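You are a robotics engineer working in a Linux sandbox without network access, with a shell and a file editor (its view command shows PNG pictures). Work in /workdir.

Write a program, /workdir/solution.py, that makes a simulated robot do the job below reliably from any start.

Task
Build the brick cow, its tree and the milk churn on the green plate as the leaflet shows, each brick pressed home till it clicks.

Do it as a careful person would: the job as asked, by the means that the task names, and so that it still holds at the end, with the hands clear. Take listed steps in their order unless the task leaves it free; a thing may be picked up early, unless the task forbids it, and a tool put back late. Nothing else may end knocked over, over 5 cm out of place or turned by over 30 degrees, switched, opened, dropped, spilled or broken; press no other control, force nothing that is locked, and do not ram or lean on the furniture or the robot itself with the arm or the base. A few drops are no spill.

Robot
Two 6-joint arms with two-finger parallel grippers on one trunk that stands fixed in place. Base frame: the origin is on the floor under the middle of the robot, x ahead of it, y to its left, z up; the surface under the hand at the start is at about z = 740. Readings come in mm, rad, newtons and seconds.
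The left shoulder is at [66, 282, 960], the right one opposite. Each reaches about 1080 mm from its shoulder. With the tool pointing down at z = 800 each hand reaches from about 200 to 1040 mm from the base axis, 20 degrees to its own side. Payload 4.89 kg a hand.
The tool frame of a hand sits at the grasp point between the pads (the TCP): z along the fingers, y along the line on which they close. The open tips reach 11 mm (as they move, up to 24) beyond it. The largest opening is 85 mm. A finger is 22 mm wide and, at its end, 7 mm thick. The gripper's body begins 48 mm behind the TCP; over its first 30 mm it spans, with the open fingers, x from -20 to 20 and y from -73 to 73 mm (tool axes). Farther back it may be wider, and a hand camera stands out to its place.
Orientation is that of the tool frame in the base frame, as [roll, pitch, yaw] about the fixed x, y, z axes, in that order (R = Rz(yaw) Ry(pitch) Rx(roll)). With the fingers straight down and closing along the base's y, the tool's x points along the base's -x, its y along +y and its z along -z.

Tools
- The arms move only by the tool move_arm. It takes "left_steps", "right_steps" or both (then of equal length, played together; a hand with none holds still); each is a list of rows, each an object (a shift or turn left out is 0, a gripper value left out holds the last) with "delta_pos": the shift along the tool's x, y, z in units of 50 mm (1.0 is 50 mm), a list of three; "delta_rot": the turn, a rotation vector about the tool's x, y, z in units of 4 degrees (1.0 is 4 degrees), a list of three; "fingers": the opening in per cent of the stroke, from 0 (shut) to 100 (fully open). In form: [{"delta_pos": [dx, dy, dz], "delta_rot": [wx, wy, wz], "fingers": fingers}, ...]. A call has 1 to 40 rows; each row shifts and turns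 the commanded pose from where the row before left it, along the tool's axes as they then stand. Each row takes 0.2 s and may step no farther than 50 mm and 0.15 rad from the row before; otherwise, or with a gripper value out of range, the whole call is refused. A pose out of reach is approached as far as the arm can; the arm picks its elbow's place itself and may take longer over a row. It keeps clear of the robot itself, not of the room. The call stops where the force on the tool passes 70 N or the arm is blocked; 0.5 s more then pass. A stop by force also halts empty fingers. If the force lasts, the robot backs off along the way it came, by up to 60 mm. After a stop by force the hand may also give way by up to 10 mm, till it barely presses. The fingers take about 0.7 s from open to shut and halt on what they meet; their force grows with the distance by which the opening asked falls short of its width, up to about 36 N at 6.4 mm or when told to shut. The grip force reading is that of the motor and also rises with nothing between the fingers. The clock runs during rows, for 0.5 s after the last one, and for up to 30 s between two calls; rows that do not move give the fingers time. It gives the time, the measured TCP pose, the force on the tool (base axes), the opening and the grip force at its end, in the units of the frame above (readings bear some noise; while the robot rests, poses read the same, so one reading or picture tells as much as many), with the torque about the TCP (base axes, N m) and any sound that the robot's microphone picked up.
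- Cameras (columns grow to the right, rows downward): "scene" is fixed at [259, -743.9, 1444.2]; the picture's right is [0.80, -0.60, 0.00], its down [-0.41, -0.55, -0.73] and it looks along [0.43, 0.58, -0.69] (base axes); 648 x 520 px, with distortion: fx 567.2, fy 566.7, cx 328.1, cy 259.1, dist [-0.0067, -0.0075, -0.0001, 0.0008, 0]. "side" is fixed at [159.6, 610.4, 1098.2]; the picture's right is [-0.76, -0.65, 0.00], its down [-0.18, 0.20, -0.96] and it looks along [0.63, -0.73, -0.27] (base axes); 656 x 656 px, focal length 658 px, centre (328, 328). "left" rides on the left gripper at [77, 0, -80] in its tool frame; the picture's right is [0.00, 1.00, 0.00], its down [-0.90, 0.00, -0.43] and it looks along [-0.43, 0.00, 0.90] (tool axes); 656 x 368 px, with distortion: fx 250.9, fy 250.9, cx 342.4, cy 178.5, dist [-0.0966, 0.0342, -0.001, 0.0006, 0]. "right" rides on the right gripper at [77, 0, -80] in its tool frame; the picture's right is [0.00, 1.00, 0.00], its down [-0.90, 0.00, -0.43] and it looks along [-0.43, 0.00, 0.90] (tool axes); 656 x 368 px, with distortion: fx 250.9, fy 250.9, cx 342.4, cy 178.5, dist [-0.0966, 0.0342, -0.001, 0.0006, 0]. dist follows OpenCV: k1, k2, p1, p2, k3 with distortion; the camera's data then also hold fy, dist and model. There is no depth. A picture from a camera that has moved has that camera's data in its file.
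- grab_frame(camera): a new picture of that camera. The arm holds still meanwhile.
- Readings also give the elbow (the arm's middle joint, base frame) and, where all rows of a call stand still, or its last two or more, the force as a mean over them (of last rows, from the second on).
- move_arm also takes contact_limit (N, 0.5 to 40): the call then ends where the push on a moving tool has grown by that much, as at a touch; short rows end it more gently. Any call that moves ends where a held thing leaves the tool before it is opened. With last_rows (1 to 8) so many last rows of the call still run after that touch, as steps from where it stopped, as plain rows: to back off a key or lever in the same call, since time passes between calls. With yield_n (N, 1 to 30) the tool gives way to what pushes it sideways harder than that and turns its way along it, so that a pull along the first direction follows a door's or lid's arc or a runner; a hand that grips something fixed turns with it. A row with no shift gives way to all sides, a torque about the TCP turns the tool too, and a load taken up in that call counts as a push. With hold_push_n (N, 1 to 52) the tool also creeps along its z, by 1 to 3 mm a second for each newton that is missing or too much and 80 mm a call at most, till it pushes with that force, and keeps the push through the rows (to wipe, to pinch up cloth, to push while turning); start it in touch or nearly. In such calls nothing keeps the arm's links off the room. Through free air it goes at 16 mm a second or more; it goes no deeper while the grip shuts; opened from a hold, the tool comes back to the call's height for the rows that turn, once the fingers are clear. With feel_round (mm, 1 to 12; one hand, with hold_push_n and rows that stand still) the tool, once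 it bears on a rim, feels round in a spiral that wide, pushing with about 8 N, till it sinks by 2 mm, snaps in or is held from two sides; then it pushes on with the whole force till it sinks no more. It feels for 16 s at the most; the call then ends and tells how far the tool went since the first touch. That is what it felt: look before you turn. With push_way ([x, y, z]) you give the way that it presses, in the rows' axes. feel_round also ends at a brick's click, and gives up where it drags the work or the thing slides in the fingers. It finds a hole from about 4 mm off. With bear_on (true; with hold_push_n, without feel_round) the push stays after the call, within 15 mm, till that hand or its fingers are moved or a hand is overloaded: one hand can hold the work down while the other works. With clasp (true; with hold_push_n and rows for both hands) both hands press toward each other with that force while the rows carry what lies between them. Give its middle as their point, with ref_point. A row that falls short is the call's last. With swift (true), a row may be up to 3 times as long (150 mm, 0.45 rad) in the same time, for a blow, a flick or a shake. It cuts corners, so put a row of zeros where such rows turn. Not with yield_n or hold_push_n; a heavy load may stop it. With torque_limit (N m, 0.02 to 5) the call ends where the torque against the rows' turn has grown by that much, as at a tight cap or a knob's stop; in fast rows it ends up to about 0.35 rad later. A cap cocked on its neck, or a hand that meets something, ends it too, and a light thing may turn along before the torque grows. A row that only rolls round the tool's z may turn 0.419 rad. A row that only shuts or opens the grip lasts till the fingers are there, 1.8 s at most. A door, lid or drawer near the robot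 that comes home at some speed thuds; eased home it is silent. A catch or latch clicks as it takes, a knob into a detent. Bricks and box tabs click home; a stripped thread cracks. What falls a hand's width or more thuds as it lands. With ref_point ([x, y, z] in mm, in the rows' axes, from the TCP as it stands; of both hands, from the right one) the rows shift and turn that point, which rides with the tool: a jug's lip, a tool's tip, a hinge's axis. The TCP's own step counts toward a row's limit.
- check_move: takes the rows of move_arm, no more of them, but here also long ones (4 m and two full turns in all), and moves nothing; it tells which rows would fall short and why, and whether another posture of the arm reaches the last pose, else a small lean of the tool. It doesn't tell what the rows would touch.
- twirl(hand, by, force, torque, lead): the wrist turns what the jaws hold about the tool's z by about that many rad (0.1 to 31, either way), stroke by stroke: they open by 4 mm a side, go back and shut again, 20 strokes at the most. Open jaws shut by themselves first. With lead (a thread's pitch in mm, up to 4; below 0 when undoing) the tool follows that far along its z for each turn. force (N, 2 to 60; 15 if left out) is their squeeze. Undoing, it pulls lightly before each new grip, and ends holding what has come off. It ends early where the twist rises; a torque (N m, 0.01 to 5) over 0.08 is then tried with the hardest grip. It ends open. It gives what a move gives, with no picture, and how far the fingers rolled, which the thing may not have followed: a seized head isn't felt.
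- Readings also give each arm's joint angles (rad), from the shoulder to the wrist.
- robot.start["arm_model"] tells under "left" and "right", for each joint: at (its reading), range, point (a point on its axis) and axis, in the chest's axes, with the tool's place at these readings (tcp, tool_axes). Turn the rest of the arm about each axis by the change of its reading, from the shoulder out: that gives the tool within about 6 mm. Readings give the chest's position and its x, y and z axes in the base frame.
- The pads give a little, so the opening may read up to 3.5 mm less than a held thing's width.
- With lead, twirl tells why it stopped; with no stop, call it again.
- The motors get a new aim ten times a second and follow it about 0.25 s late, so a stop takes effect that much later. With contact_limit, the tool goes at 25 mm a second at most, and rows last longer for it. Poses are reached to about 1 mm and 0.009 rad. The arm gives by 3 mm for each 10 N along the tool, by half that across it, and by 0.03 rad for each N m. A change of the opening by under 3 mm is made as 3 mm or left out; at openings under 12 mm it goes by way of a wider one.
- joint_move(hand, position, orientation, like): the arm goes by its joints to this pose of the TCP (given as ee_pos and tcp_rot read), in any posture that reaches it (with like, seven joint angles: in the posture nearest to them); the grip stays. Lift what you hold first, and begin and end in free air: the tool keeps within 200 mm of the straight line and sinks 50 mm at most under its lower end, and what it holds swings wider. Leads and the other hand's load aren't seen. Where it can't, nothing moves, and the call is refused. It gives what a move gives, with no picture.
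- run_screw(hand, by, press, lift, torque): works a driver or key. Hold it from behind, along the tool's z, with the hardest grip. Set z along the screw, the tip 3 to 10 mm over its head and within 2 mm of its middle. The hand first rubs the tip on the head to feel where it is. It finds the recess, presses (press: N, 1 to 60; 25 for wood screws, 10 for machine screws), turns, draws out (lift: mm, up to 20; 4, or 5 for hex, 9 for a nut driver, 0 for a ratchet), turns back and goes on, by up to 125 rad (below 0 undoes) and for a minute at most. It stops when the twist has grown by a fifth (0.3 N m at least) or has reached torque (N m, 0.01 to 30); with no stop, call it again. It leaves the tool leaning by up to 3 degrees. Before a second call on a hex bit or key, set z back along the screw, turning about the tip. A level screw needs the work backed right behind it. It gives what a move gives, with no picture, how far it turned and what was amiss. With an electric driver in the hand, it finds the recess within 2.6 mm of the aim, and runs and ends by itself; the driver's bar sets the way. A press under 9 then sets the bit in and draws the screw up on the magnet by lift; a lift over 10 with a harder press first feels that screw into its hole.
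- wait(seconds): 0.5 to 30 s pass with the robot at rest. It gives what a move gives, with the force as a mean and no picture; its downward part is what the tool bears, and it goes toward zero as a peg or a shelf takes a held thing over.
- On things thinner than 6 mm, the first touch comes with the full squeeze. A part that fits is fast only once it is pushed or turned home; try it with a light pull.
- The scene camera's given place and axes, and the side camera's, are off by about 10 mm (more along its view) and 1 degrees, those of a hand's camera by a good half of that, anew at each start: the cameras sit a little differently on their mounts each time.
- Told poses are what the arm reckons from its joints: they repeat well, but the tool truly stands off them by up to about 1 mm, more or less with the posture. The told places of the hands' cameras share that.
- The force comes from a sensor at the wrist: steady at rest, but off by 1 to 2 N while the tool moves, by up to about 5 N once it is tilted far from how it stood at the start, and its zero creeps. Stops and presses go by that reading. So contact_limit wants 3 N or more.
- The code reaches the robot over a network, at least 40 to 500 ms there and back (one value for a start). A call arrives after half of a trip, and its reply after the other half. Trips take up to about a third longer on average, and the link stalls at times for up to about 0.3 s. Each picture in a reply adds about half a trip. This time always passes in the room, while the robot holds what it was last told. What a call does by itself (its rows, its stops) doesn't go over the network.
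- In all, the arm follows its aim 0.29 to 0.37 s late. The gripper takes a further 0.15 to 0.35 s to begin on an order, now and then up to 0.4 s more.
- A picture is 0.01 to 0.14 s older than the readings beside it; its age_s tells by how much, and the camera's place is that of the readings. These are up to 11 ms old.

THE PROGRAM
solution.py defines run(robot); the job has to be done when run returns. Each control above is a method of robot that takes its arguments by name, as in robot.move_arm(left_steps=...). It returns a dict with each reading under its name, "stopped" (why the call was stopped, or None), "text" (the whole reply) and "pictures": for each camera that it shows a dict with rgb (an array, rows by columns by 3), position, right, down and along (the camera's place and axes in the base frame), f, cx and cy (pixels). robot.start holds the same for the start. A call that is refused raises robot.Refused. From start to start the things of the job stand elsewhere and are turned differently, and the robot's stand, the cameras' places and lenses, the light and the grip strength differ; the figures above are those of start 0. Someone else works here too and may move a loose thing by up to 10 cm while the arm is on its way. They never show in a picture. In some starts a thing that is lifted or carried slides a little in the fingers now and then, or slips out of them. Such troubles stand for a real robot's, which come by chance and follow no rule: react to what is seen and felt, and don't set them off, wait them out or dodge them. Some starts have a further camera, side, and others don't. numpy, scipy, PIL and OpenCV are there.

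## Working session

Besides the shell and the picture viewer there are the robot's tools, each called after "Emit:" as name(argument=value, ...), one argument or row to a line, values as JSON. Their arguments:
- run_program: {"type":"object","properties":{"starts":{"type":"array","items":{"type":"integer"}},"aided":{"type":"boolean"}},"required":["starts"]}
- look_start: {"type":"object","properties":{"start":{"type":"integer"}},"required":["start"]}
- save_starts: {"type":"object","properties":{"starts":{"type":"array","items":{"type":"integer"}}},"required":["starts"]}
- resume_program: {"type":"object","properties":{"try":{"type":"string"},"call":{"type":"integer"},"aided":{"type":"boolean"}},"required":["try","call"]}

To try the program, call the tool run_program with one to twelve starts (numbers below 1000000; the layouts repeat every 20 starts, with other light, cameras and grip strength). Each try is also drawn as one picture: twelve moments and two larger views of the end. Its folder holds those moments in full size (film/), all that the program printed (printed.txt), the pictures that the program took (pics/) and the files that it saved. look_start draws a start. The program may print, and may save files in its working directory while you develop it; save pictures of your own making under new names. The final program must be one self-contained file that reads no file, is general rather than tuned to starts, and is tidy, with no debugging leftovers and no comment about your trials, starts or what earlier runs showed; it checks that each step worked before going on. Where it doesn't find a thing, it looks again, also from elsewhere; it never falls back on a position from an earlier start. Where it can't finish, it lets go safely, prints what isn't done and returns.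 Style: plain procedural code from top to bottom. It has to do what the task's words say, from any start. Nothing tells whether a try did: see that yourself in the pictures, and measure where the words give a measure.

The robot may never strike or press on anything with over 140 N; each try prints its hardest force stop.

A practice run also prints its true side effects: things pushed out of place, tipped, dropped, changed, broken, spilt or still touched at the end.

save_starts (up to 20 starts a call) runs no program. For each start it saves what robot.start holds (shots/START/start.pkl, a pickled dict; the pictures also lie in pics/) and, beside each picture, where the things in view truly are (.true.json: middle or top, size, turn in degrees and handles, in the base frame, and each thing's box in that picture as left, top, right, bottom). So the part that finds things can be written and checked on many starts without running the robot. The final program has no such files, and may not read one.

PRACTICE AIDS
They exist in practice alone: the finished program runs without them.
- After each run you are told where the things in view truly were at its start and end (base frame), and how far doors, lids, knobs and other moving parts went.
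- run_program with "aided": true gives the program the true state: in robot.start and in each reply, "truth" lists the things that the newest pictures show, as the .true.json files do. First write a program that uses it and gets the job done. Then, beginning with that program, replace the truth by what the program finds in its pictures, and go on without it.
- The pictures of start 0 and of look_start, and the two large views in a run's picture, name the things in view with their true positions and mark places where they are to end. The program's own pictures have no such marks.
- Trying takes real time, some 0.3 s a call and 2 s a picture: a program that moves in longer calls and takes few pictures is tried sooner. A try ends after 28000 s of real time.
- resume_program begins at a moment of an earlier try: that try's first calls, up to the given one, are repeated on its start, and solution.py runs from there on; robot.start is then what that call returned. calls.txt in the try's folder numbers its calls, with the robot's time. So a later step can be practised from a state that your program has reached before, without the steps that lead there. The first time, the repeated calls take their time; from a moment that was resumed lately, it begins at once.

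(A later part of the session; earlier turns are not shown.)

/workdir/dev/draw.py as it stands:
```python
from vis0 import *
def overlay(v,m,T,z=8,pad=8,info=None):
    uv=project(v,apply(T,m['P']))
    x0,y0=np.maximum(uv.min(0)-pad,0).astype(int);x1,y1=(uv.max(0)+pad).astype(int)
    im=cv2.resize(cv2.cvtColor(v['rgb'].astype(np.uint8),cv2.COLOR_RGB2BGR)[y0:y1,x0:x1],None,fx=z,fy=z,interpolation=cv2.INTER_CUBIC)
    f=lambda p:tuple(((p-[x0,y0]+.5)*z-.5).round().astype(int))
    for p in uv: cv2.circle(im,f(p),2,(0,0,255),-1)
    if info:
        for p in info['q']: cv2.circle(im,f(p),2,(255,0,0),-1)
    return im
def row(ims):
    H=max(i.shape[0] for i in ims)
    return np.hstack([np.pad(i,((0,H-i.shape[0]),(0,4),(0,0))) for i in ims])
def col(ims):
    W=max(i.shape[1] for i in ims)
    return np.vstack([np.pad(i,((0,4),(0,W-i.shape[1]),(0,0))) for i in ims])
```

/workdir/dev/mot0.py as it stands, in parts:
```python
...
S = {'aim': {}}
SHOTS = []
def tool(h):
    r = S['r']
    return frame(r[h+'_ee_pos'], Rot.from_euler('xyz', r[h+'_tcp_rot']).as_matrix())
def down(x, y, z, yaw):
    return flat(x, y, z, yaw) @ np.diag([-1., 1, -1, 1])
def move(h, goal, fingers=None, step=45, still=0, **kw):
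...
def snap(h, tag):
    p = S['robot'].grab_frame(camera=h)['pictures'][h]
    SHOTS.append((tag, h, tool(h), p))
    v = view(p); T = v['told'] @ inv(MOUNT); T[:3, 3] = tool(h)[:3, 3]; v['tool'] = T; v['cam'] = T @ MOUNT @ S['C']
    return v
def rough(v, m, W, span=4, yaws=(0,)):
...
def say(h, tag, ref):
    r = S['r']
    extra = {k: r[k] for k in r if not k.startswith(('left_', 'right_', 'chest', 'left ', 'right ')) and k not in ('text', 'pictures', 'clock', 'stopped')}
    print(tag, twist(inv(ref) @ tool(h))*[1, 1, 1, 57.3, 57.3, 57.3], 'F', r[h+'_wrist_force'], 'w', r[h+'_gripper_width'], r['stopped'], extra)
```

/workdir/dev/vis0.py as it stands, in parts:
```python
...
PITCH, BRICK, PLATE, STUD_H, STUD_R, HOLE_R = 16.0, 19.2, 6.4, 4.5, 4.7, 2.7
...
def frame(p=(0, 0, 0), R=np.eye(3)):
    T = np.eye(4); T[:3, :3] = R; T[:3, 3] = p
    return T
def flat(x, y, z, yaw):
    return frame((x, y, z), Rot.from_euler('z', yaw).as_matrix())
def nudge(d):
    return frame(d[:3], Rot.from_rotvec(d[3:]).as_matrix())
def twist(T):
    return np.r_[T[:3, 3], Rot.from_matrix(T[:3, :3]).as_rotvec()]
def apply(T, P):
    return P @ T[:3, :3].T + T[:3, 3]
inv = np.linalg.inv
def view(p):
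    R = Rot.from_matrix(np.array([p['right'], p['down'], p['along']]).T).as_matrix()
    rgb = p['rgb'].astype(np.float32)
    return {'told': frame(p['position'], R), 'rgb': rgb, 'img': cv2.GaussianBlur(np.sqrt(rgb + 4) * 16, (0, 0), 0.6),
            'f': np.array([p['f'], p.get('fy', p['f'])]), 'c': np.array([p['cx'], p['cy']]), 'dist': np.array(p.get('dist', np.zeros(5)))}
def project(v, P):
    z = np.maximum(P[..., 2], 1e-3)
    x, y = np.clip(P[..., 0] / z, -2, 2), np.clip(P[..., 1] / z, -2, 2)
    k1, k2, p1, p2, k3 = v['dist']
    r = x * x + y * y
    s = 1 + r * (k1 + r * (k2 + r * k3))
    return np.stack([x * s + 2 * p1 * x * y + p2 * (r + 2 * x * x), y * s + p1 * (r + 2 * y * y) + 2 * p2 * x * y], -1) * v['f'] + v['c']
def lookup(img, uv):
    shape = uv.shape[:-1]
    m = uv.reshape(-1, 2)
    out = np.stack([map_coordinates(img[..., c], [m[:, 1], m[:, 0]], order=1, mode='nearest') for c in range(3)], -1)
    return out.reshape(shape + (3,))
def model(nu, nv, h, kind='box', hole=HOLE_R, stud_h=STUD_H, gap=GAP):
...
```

```bash
cd /workdir
cat > /tmp/a.py <<'E'
import sys,pickle;sys.path.insert(0,'dev')
from draw import *
c=[]
for i in range(20):
    s=pickle.load(open(f'shots/{i}/start.pkl','rb'))
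    for cam in('scene','side'):
        v=view(s['pictures'][cam])
        for h in('left','right'):
            T=frame(s[h+'_ee_pos'],Rot.from_euler('xyz',s[h+'_tcp_rot']).as_matrix())
            M=inv(v['told'])@T;e=inv(M)[:3,3]-[0,0,-80];uv=project(v,apply(M,np.array([[0,0,10.],[0,0,-230]])))
            H,W=v['rgb'].shape[:2]
            if (uv>10).all() and (uv[:,0]<W-70).all() and (uv[:,0]>70).all(): c.append((abs(e[1])/np.linalg.norm(e),abs(e[0])/np.linalg.norm(e),np.linalg.norm(e),i,cam,h,v,M))
ims=[]
for ax,sel in ((0,sorted(c,key=lambda x:-x[0])[:2]),(1,sorted(c,key=lambda x:-x[1])[:1])):
  for a,b,d,i,cam,h,v,M in sel:
    print(a,b,d,i,cam,h)
    g,z=np.meshgrid(np.arange(-130,130,.4),np.arange(-270,40,.4));P=np.zeros(g.shape+(3,));P[...,ax]=g;P[...,2]=z
    im=np.ascontiguousarray((255*(lookup(v['rgb'],project(v,apply(M,P)))/255)**.55).astype(np.uint8)[...,::-1])
    for k in range(-120,130,20): cv2.line(im,(int((k+130)/.4),0),(int((k+130)/.4),2000),(0,0,255) if k==0 else (255,200,0),1)
    for k in range(-260,40,20): cv2.line(im,(0,int((k+270)/.4)),(2000,int((k+270)/.4)),(0,0,255) if k%100==0 else (255,200,0),1)
    ims.append(im)
cv2.imwrite('pics/a.png',row(ims))
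E
python3 /tmp/a.py
```

```text
0.9842288787230115 0.17590671740845049 1113.9233410686204 13 side right
0.978465476348621 0.19093497432353987 1640.6488563772373 17 side left
0.6477326790448921 0.7095999219847112 1055.4139823217606 2 side right
```

View /workdir/pics/a.png

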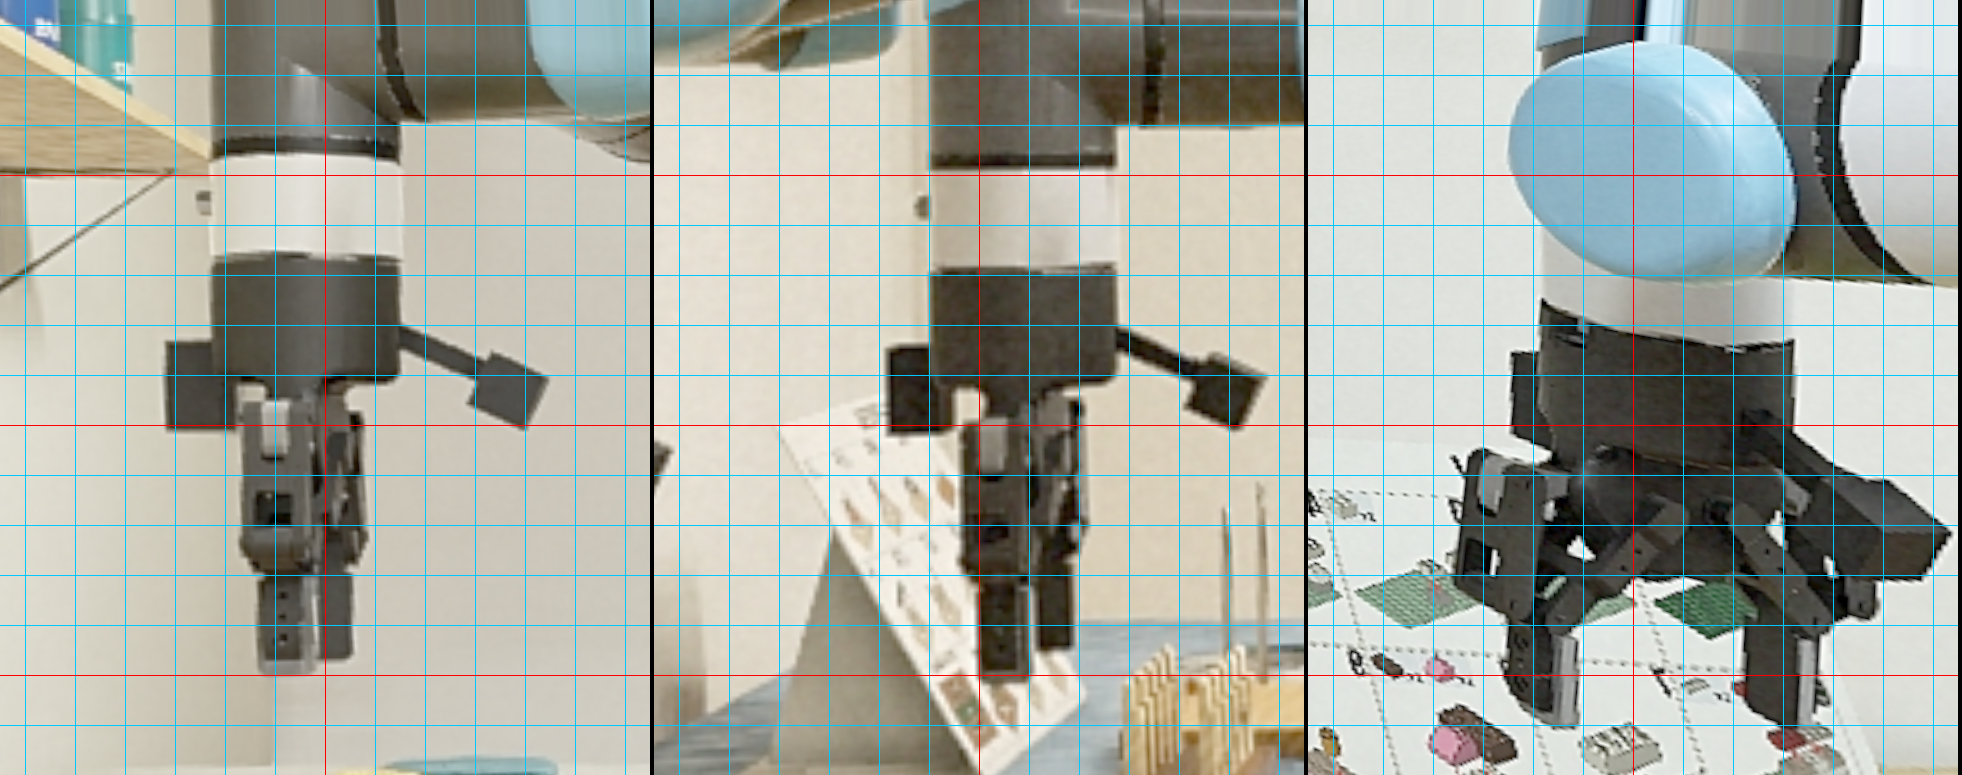

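```bash
cd /workdir
cat dev/vis0.py dev/mot0.py - > solution.py <<'E'
def run(robot):
    S['r'] = robot.start; S['robot'] = robot; h = 'right'
    S['C'] = nudge(np.array([-0.781, 4.256, -5.975, -0.002, 0, -0.003]))
    Wp = flat(661.9, -115.4, 739.8, np.radians(33.8)); mp = model(12, 8, PLATE)
    move('left', down(560, 450, 1000, 0))
    for f in (100, 88, 75, 55, 37, 19, 0):
        move(h, down(800, -480, 772, 0), fingers=f, still=4)
        r = move(h, down(800, -480, 745, 0), step=1.5, contact_limit=4)
        print(f, r[h+'_gripper_width'], round(r[h+'_ee_pos'][2]-740, 1), r[h+'_wrist_force'][2], r['stopped'])
    move(h, down(800, -480, 830, 0))
    tests = [((663, -407, -46), model(2, 2, BRICK), (-64, -32), (1.6, 0)),
             ((694, -486, 47), model(2, 2, BRICK), (48, -32), (-1.5, 2)),
             ((661, -343, 9), model(4, 2, BRICK), (0, 32), (0, 0))]
    for (x, y, a), m, (u, vv), (ox, oy) in tests:
        W = flat(x, y, 739.8, np.radians(a)); G = down(0, 0, 29.8, 0)
        move(h, W @ flat(30, 0, 45, 0) @ G, fingers=60, still=2)
        v = snap(h, 'pick'); W = rough(v, m, W, 2)
        move(h, W @ flat(0, 0, 30, 0) @ G); move(h, W @ G, step=10, still=1)
        t = twist(inv(W) @ tool(h)); G = down(t[0], 0, t[2], 0)
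        S['r'] = robot.move_arm(right_steps=[{'fingers': 0}])
        move(h, W @ flat(0, 0, 60, 0) @ G)
        D = Wp @ flat(u, vv, PLATE, 0)
        move(h, D @ flat(25, 0, 25, 0) @ G, still=2)
        v = snap(h, 'place'); Wp = rough(v, mp, Wp, 2); print('plate', twist(Wp)[[0, 1, 5]]*[1, 1, 57.3])
        D = Wp @ flat(u, vv, PLATE, 0)
        move(h, D @ flat(ox, oy, 7, 0) @ G, still=1); say(h, 'above', D @ G); t0 = S['r']['clock']
        if ox:
            S['r'] = robot.move_arm(right_steps=[{}]*5, hold_push_n=22, feel_round=3); say(h, 'felt %.1f' % (S['r']['clock']-t0), D @ G)
            S['aim'][h] = None
            S['r'] = robot.move_arm(right_steps=[{'fingers': 60}]); say(h, 'open', D @ G)
        else:
            move(h, D @ flat(0, 0, 1, 0) @ G); say(h, 'set', D @ G)
            S['r'] = robot.move_arm(right_steps=[{'fingers': 60}]); say(h, 'open', D @ G)
            move(h, D @ flat(0, 0, 28, 0) @ G); S['r'] = robot.move_arm(right_steps=[{'fingers': 0}])
            for z in (22, 18, 15, 12, 9, 6):
                r = move(h, D @ flat(0, 0, z, 0) @ G); say(h, 'top', D @ G)
                if r.get('heard'): break
        move(h, D @ flat(0, 0, 70, 0) @ G, still=1); snap(h, 'after')
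    pickle.dump(SHOTS, open('data.pkl', 'wb'))
E
```

```text
(no output)
```

Emit:
run_program(
  starts=[0],
)

```text
start 0: the program ran to its end; ended at 130 s after 63 calls; force stops 0; side effects: none; picture: runs/007_start0/film.png
truly, at the start (base frame, mm): green base plate middle [662.0, -116.0, 745.0], turned 34.0 degrees; black two-by-two brick middle [726.0, 323.0, 752.0], turned -10.0 degrees; black two-by-two brick middle [663.0, -407.0, 752.0], turned -46.0 degrees; white two-by-two brick middle [694.0, -486.0, 752.0], turned 137.0 degrees; white two-by-two brick middle [917.0, 185.0, 752.0], turned 135.0 degrees; white two-by-six brick middle [937.0, 48.0, 752.0], turned 92.0 degrees; brown two-by-two brick middle [727.0, 46.0, 752.0], turned 88.0 degrees; white two-by-two brick middle [590.0, 152.0, 752.0], turned -167.0 degrees; brown two-by-three brick middle [675.0, 220.0, 752.0], turned 168.0 degrees; white two-by-four building plate middle [803.0, 44.0, 745.0], turned -130.0 degrees; red two-by-three brick middle [637.0, 55.0, 752.0], turned 40.0 degrees; white two-by-four brick middle [661.0, -343.0, 752.0], turned -171.0 degrees; brown two-by-four brick middle [829.0, 183.0, 752.0], turned 179.0 degrees; pink two-by-two sloped brick middle [626.0, -562.0, 752.0], turned 172.0 degrees; yellow round brick middle [570.0, -513.0, 752.0], turned 98.0 degrees; yellow round brick middle [720.0, -266.0, 752.0], turned 82.0 degrees
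truly, at the end (base frame, mm): green base plate middle [663.0, -106.0, 745.0], turned 34.0 degrees; black two-by-two brick middle [726.0, 323.0, 752.0], turned -10.0 degrees; black two-by-two brick middle [630.0, -168.0, 762.0], turned 35.0 degrees; white two-by-two brick middle [719.0, -94.0, 762.0], turned 114.0 degrees; white two-by-two brick middle [917.0, 185.0, 752.0], turned 135.0 degrees; white two-by-six brick middle [937.0, 48.0, 752.0], turned 92.0 degrees; brown two-by-two brick middle [727.0, 46.0, 752.0], turned 88.0 degrees; white two-by-two brick middle [590.0, 152.0, 752.0], turned -167.0 degrees; brown two-by-three brick middle [675.0, 220.0, 752.0], turned 168.0 degrees; white two-by-four building plate middle [803.0, 44.0, 745.0], turned -130.0 degrees; red two-by-three brick middle [637.0, 55.0, 752.0], turned 40.0 degrees; white two-by-four brick middle [653.0, -96.0, 762.0], turned -145.0 degrees; brown two-by-four brick middle [829.0, 183.0, 752.0], turned 179.0 degrees; pink two-by-two sloped brick middle [626.0, -562.0, 752.0], turned 172.0 degrees; yellow round brick middle [570.0, -513.0, 752.0], turned 98.0 degrees; yellow round brick middle [720.0, -266.0, 752.0], turned 82.0 degrees
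ol got
88 75.1 14.5 0.8 stopped in row 15 (right hand): the force on the tool changed by as much as was asked; the commanded pose now lies on the row's line, as far along as the tool got
75 64.4 17.7 0.4 stopped in row 12 (right hand): the force on the tool changed by as much as was asked; the commanded pose now lies on the row's line, as far along as the tool got
55 47.4 21.4 1.0 stopped in row 9 (right hand): the force on the tool changed by as much as was asked; the commanded pose now lies on the row's line, as far along as the tool got
37 31.1 23.5 1.0 stopped in row 9 (right hand): the force on the tool changed by as much as was asked; the commanded pose now lies on the row's line, as far along as the tool got
19 16.3 24.2 0.3 stopped in row 7 (right hand): the force on the tool changed by as much as was asked; the commanded pose now lies on the row's line, as far along as the tool got
0 0.0 23.8 1.0 stopped in row 8 (right hand): the force on the tool changed by as much as was asked; the commanded pose now lies on the row's line, as far along as the tool got
plate [ 661.72 -115.43   33.84]
above [-0.92  0.75 -6.9   0.02  0.17  0.05] F [0.1, 0.3, -0.2] w 31.4 None {}
felt 17.5 [-3.37  2.96 -3.9   0.02  0.11  0.86] F [-3.1, 0.6, 9.3] w 31.4 None {'the right tool went since the first touch': [0.4, 3.1, 0.0]}
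open [-3.45  2.9  -3.9  -0.03  0.23  0.91] F [-0.6, 0.3, 0.0] w 51.1 None {}
plate [ 660.73 -113.72   33.17]
above [ 1.67  3.73 -4.3   0.2  -0.4  -0.9 ] F [1.6, 0.4, 1.8] w 31.4 None {}
felt 17.3 [ 0.09  6.52 -4.3   0.15 -0.23  0.08] F [-1.1, 0.4, 8.4] w 31.4 None {'the right tool went since the first touch': [-0.1, 3.3, 0.0]}
open [ 0.2   6.71 -4.3  -0.03 -0.17  0.19] F [-0.1, 0.2, -0.5] w 51.4 None {}
plate [ 664.26 -113.33   33.24]
above [ 0.33 -1.23 -5.   -0.03  0.06 -1.17] F [1.1, 1.4, 3.8] w 31.4 None {}
set [ 0.52 -1.34 -5.   -0.03  0.   -1.17] F [-1.2, 1.0, 15.4] w 31.4 None {}
open [ 0.66 -1.37 -5.   -0.03  0.06 -1.17] F [0.2, 0.4, -0.2] w 51.4 None {}
top [  0.97  -0.93 -25.1    0.03  -0.06  -1.17] F [-3.4, 1.6, 15.0] w 0.0 None {}
top [  0.94  -0.71 -25.     0.2   -0.12  -1.17] F [-3.8, 0.0, 23.4] w 0.0 None {}
top [  0.77  -0.82 -25.     0.09  -0.    -1.17] F [-7.4, -0.1, 30.3] w 0.0 None {}
top [  0.77  -0.82 -25.     0.32  -0.12  -1.17] F [-7.1, -1.8, 36.8] w 0.0 None {}
top [  0.64  -0.79 -24.9    0.38  -0.12  -1.17] F [-9.0, -2.1, 43.1] w 0.0 None {}
top [  0.55  -0.84 -24.9    0.38  -0.12  -1.17] F [-10.9, -3.4, 49.9] w 0.0 None {}
```

Emit:
save_starts(
  starts=[20,21,22,23,24,25,26,27,28,29,30,31,32,33,34,35,36,37,38,39],
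)

```text
shots/20: start.pkl, pics/000_scene.true.json, pics/000_right.true.json, pics/000_left.true.json, pics/000_side.true.json
shots/21: start.pkl, pics/000_scene.true.json, pics/000_right.true.json, pics/000_left.true.json, pics/000_side.true.json
shots/22: start.pkl, pics/000_scene.true.json, pics/000_right.true.json, pics/000_left.true.json, pics/000_side.true.json
shots/23: start.pkl, pics/000_scene.true.json, pics/000_right.true.json, pics/000_left.true.json, pics/000_side.true.json
shots/24: start.pkl, pics/000_scene.true.json, pics/000_right.true.json, pics/000_left.true.json, pics/000_side.true.json
shots/25: start.pkl, pics/000_scene.true.json, pics/000_right.true.json, pics/000_left.true.json, pics/000_side.true.json
shots/26: start.pkl, pics/000_scene.true.json, pics/000_right.true.json, pics/000_left.true.json, pics/000_side.true.json
shots/27: start.pkl, pics/000_scene.true.json, pics/000_right.true.json, pics/000_left.true.json, pics/000_side.true.json
shots/28: start.pkl, pics/000_scene.true.json, pics/000_right.true.json, pics/000_left.true.json, pics/000_side.true.json
shots/29: start.pkl, pics/000_scene.true.json, pics/000_right.true.json, pics/000_left.true.json, pics/000_side.true.json
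shots/30: start.pkl, pics/000_scene.true.json, pics/000_right.true.json, pics/000_left.true.json, pics/000_side.true.json
shots/31: start.pkl, pics/000_scene.true.json, pics/000_right.true.json, pics/000_left.true.json, pics/000_side.true.json
shots/32: start.pkl, pics/000_scene.true.json, pics/000_right.true.json, pics/000_left.true.json, pics/000_side.true.json
shots/33: start.pkl, pics/000_scene.true.json, pics/000_right.true.json, pics/000_left.true.json, pics/000_side.true.json
shots/34: start.pkl, pics/000_scene.true.json, pics/000_right.true.json, pics/000_left.true.json, pics/000_side.true.json
shots/35: start.pkl, pics/000_scene.true.json, pics/000_right.true.json, pics/000_left.true.json, pics/000_side.true.json
shots/36: start.pkl, pics/000_scene.true.json, pics/000_right.true.json, pics/000_left.true.json, pics/000_side.true.json
shots/37: start.pkl, pics/000_scene.true.json, pics/000_right.true.json, pics/000_left.true.json, pics/000_side.true.json
shots/38: start.pkl, pics/000_scene.true.json, pics/000_right.true.json, pics/000_left.true.json, pics/000_side.true.json
shots/39: start.pkl, pics/000_scene.true.json, pics/000_right.true.json, pics/000_left.true.json, pics/000_side.true.json
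```

```bash
cd /workdir
cat > /tmp/a.py <<'E'
import sys,pickle,json;sys.path.insert(0,'dev')
from draw import *
ims=[]
for i in (1,4,5,9,11,13,16,21,24,27,30,33,35,37,38):
    s=pickle.load(open(f'shots/{i}/start.pkl','rb'))
    ims.append(s['pictures']['right']['rgb'][:300,:,::-1])
cv2.imwrite('pics/a.png',col([row(ims[i:i+3]) for i in range(0,15,3)]))
E
python3 /tmp/a.py
```

```text
(no output)
```

View /workdir/pics/a.png

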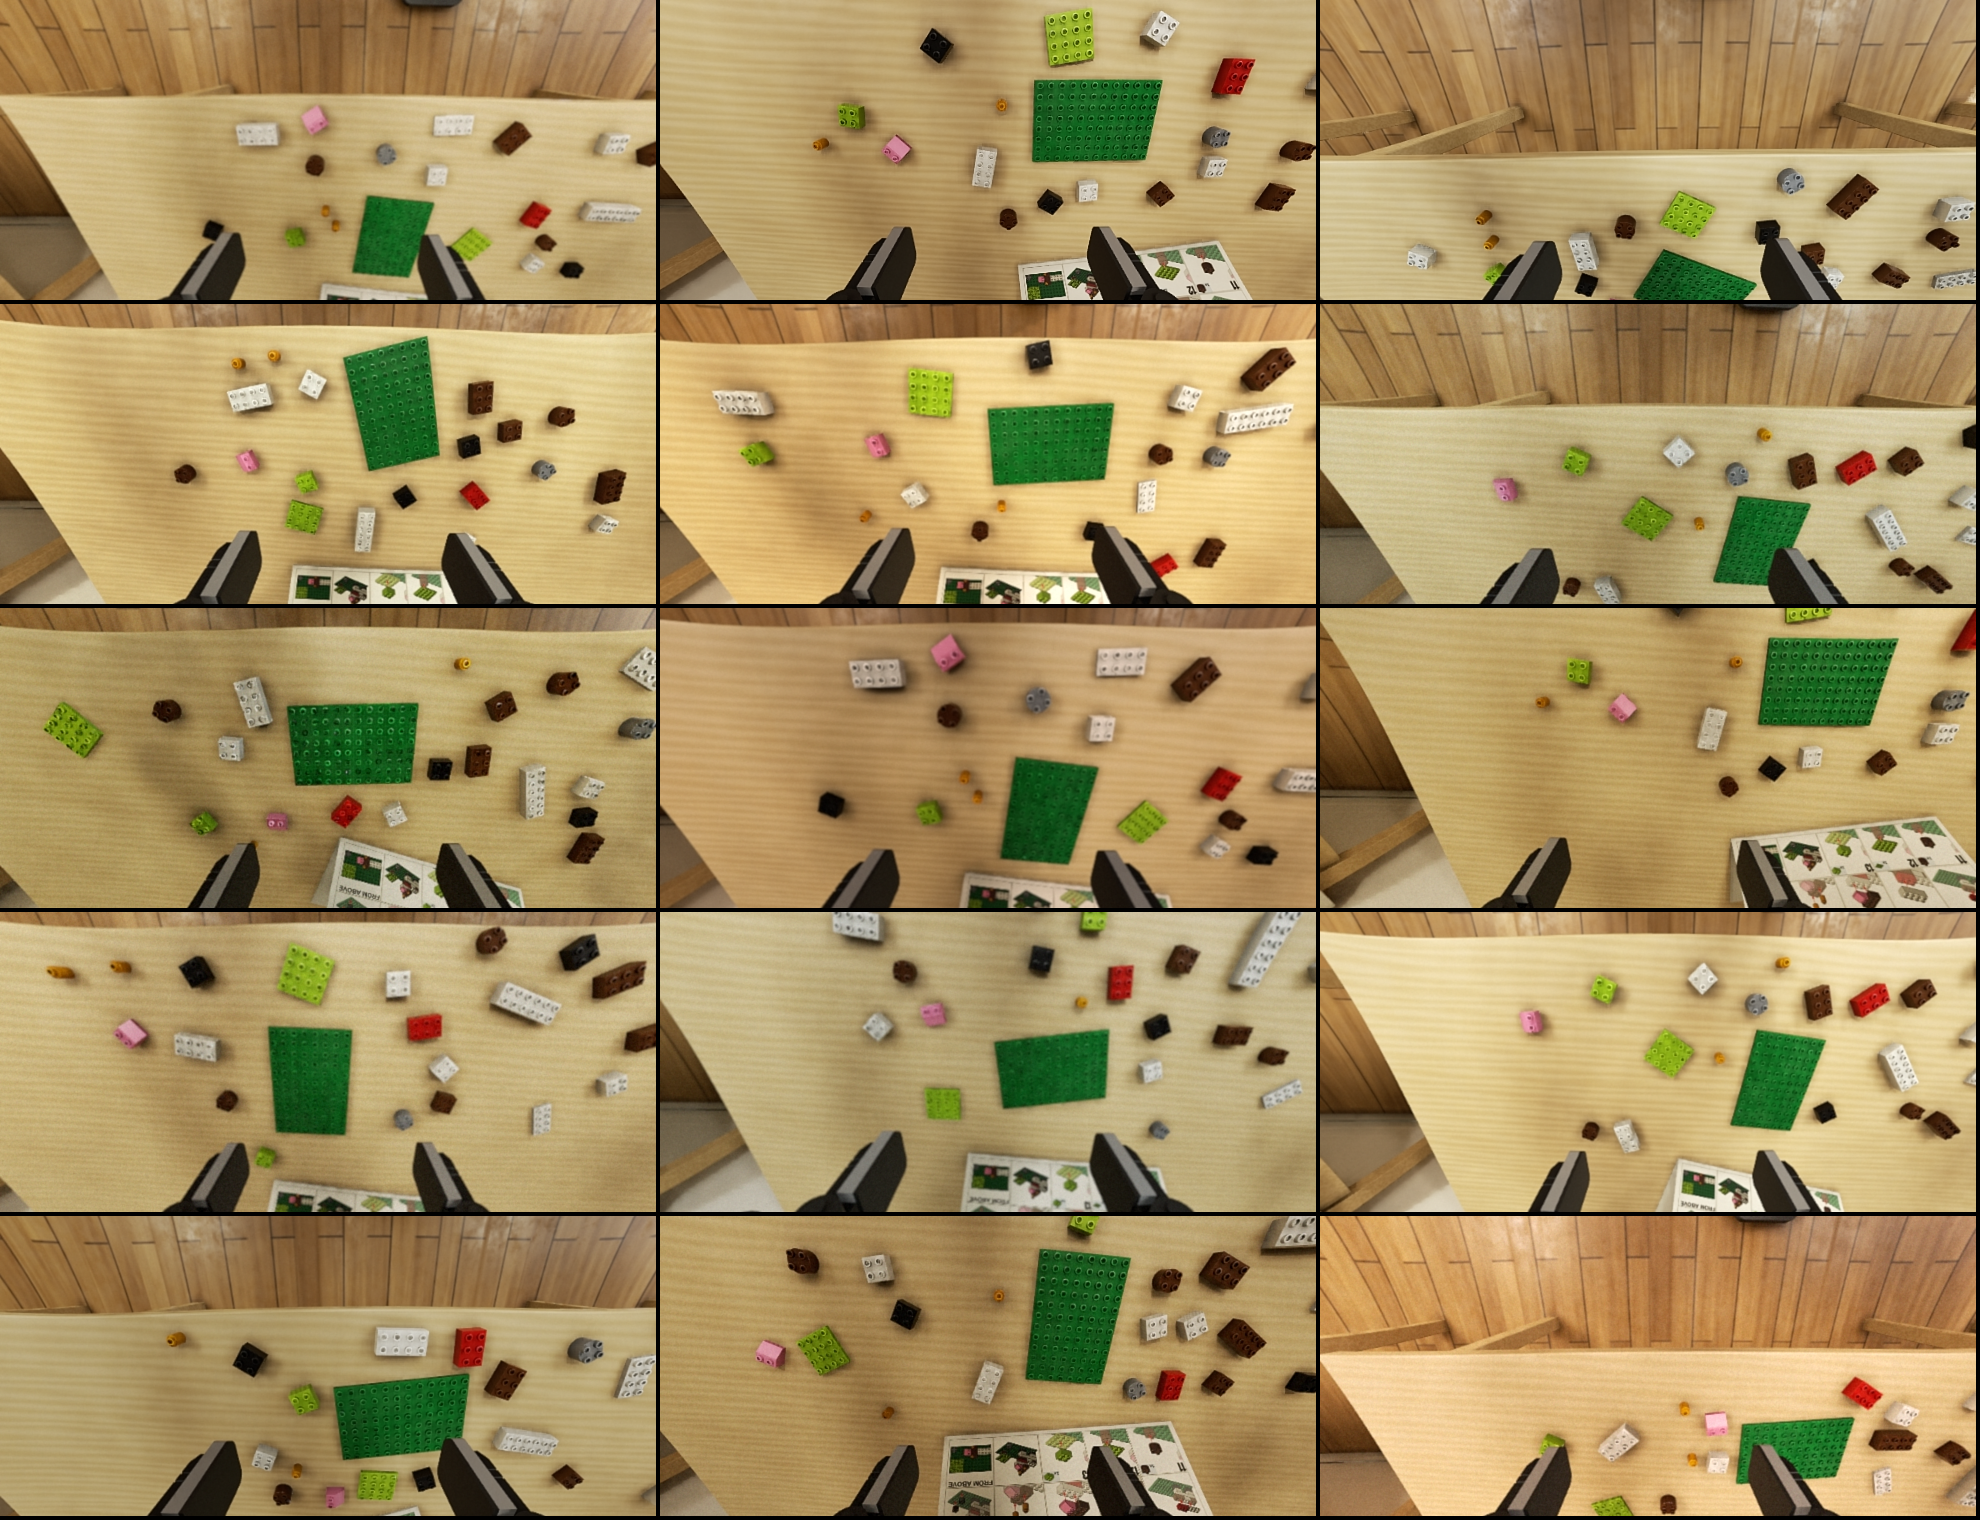

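```bash
cd /workdir; cat > /tmp/a.py <<'E'
import sys,pickle,json;sys.path.insert(0,'dev')
from draw import *
np.set_printoptions(suppress=True,precision=2,linewidth=200)
def tint(rgb):
    L=np.log(rgb+12.); return np.stack([L[...,0]-L[...,1],L[...,2]-L[...,1],L.mean(-1)],-1)
D={};W=[];pts=[]
for i in range(40):
    s=pickle.load(open(f'shots/{i}/start.pkl','rb'))
    for h in('left','right'):
        v=view(s['pictures'][h]);t=tint(cv2.GaussianBlur(v['rgb'],(0,0),1))
        q=t[:230:3,::3].reshape(-1,3);q=q[(q[:,0]>0)&(q[:,0]<.35)&(q[:,1]<-.15)&(q[:,1]>-.65)];w=np.median(q[q[:,2]>np.median(q[:,2])],0);W.append(w)
        T=json.load(open(f'shots/{i}/pics/000_{h}.true.json'))['things']
        for o in T:
            x0,y0,x1,y1=o['box']
            if y1>205 or x0<30 or x1>625 or y0<3: continue
            a,b=(x1-x0)*.3,(y1-y0)*.3
            D.setdefault(o['name'].split()[0],[]).append(np.median(t[int(y0+b):int(y1-b)+1,int(x0+a):int(x1-a)+1].reshape(-1,3),0)-w)
        c=np.array([o['centre'] for o in T if 'base' in o['name']])
        if h=='right':
            g=np.stack(np.meshgrid(np.arange(-60,60,4.),np.arange(-450,450,4.),[0]),-1).reshape(-1,3)+c[0]-[0,0,5]
            uv=project(v,apply(inv(v['told']),g));ok=(uv[:,0]>0)&(uv[:,0]<655)&(uv[:,1]>0)&(uv[:,1]<205)
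            pts.append(lookup(t,uv[ok])-w)
print('wood',np.percentile(W,[0,50,100],axis=0).tolist())
for k,x in D.items(): print(k,len(x),*np.percentile(x,[2,50,98],axis=0).T)
P=np.concatenate(pts)
out=[]
for ax,(lo,hi) in ((1,(-1.5,1)),(2,(-2.5,.7))):
    H=np.histogram2d(P[:,ax],P[:,0],bins=[300,350],range=[[lo,hi],[-1.7,1.8]])[0]
    im=cv2.resize(cv2.cvtColor((255-np.clip(np.log1p(H)*50,0,255)).astype(np.uint8),cv2.COLOR_GRAY2BGR),None,fx=2,fy=2)
    for k in np.arange(-1.5,1.8,.5): cv2.line(im,(int((k+1.7)/3.5*700),0),(int((k+1.7)/3.5*700),600),(255,200,200) if k else (255,0,0))
    for k in np.arange(-2.5,1.8,.5): cv2.line(im,(0,int((k-lo)/(hi-lo)*600)),(700,int((k-lo)/(hi-lo)*600)),(255,200,200) if k else (255,0,0))
    for k,x in D.items():
        for p in x: cv2.circle(im,(int((p[0]+1.7)/3.5*700),int((p[ax]-lo)/(hi-lo)*600)),1,dict(black=(255,0,0),white=(200,200,0),brown=(0,70,140),red=(0,0,255),pink=(255,0,255),yellow=(0,190,255),green=(0,160,0))[k],-1)
    out.append(im)
cv2.imwrite('pics/a.png',row(out))
E
python3 /tmp/a.py
```

```text
Traceback (most recent call last):
  File "/tmp/a.py", line 14, in <module>
    x0,y0,x1,y1=o['box']
                ~^^^^^^^
KeyError: 'box'
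```

View /workdir/pics/a.png

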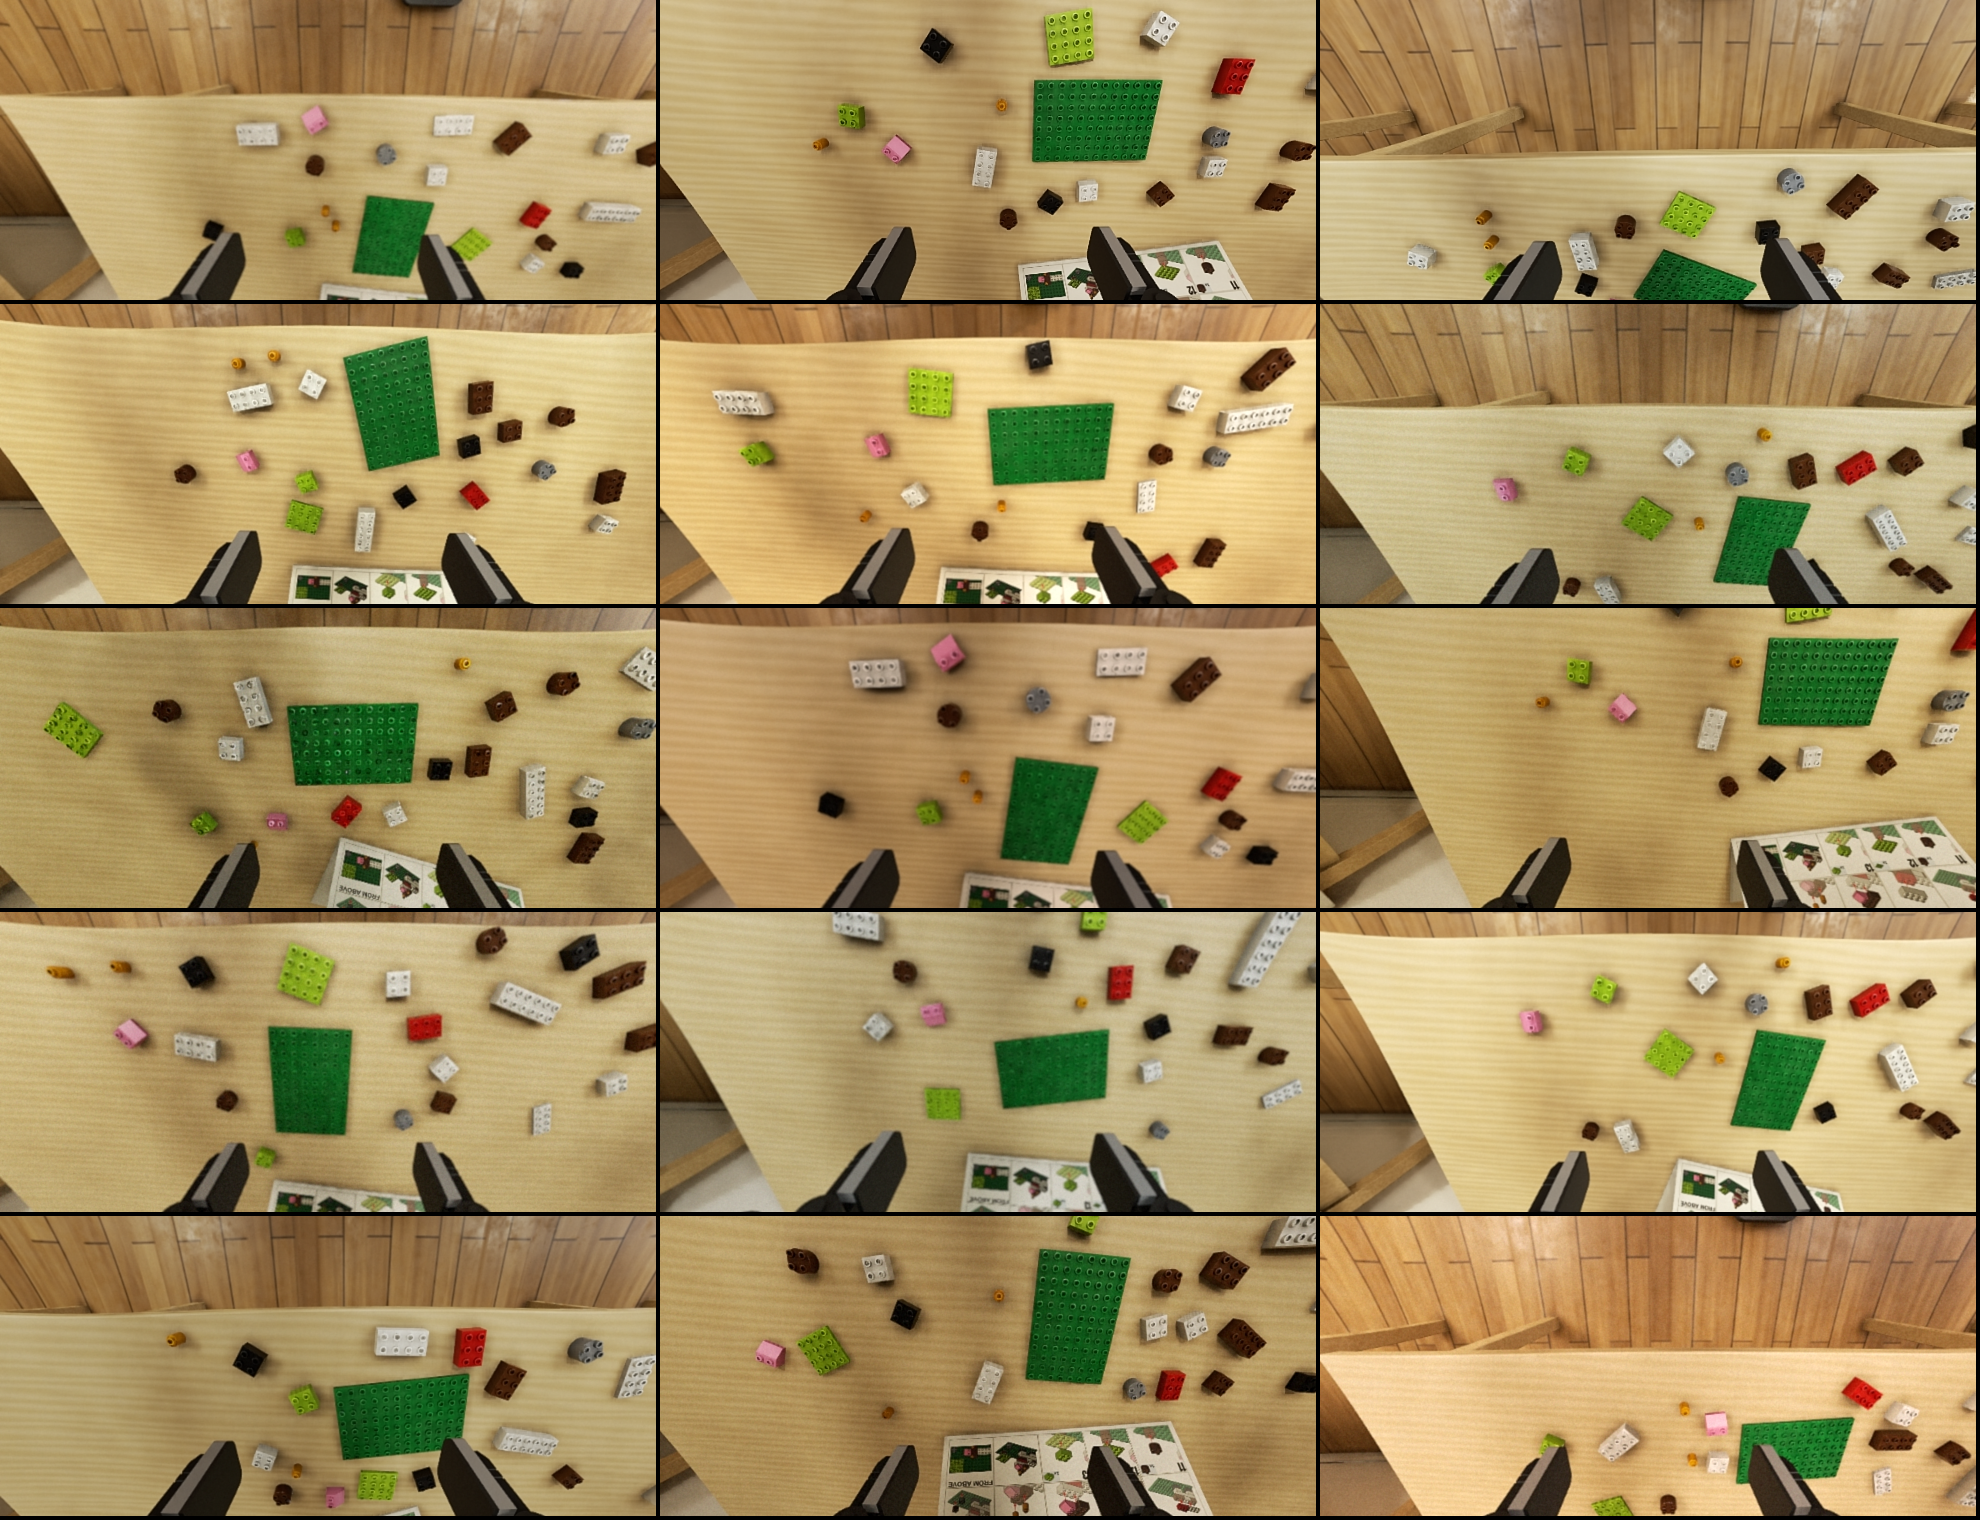

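```bash
cd /workdir; sed -i "s/x0,y0,x1,y1=o\['box'\]/x0,y0,x1,y1=o.get('box',(0,0,0,999))/" /tmp/a.py; python3 /tmp/a.py
```

```text
wood [[0.025014400482177734, -0.41729140281677246, 4.98246431350708], [0.10803771018981934, -0.3112499713897705, 5.196729898452759], [0.19988226890563965, -0.18827509880065918, 5.337316513061523]]
white 168 [-0.1  -0.08 -0.06] [0.18 0.24 0.3 ] [-0.07  0.13  0.23]
brown 120 [0.34 0.45 0.51] [-0.43 -0.33 -0.14] [-1.53 -1.38 -1.18]
red 47 [1.45 1.6  1.73] [-0.04  0.07  0.17] [-1.45 -1.29 -1.09]
green 23 [-1.41 -1.32 -1.2 ] [-0.63 -0.58 -0.53] [-1.34 -1.21 -1.08]
black 63 [-0.07 -0.01  0.04] [0.11 0.18 0.29] [-2.16 -1.96 -1.47]
pink 30 [0.2  0.31 0.48] [0.38 0.45 0.51] [-0.29 -0.01  0.17]
yellow 64 [0.23 0.32 0.4 ] [-1.54 -1.3  -1.02] [-1.11 -0.86 -0.58]
```

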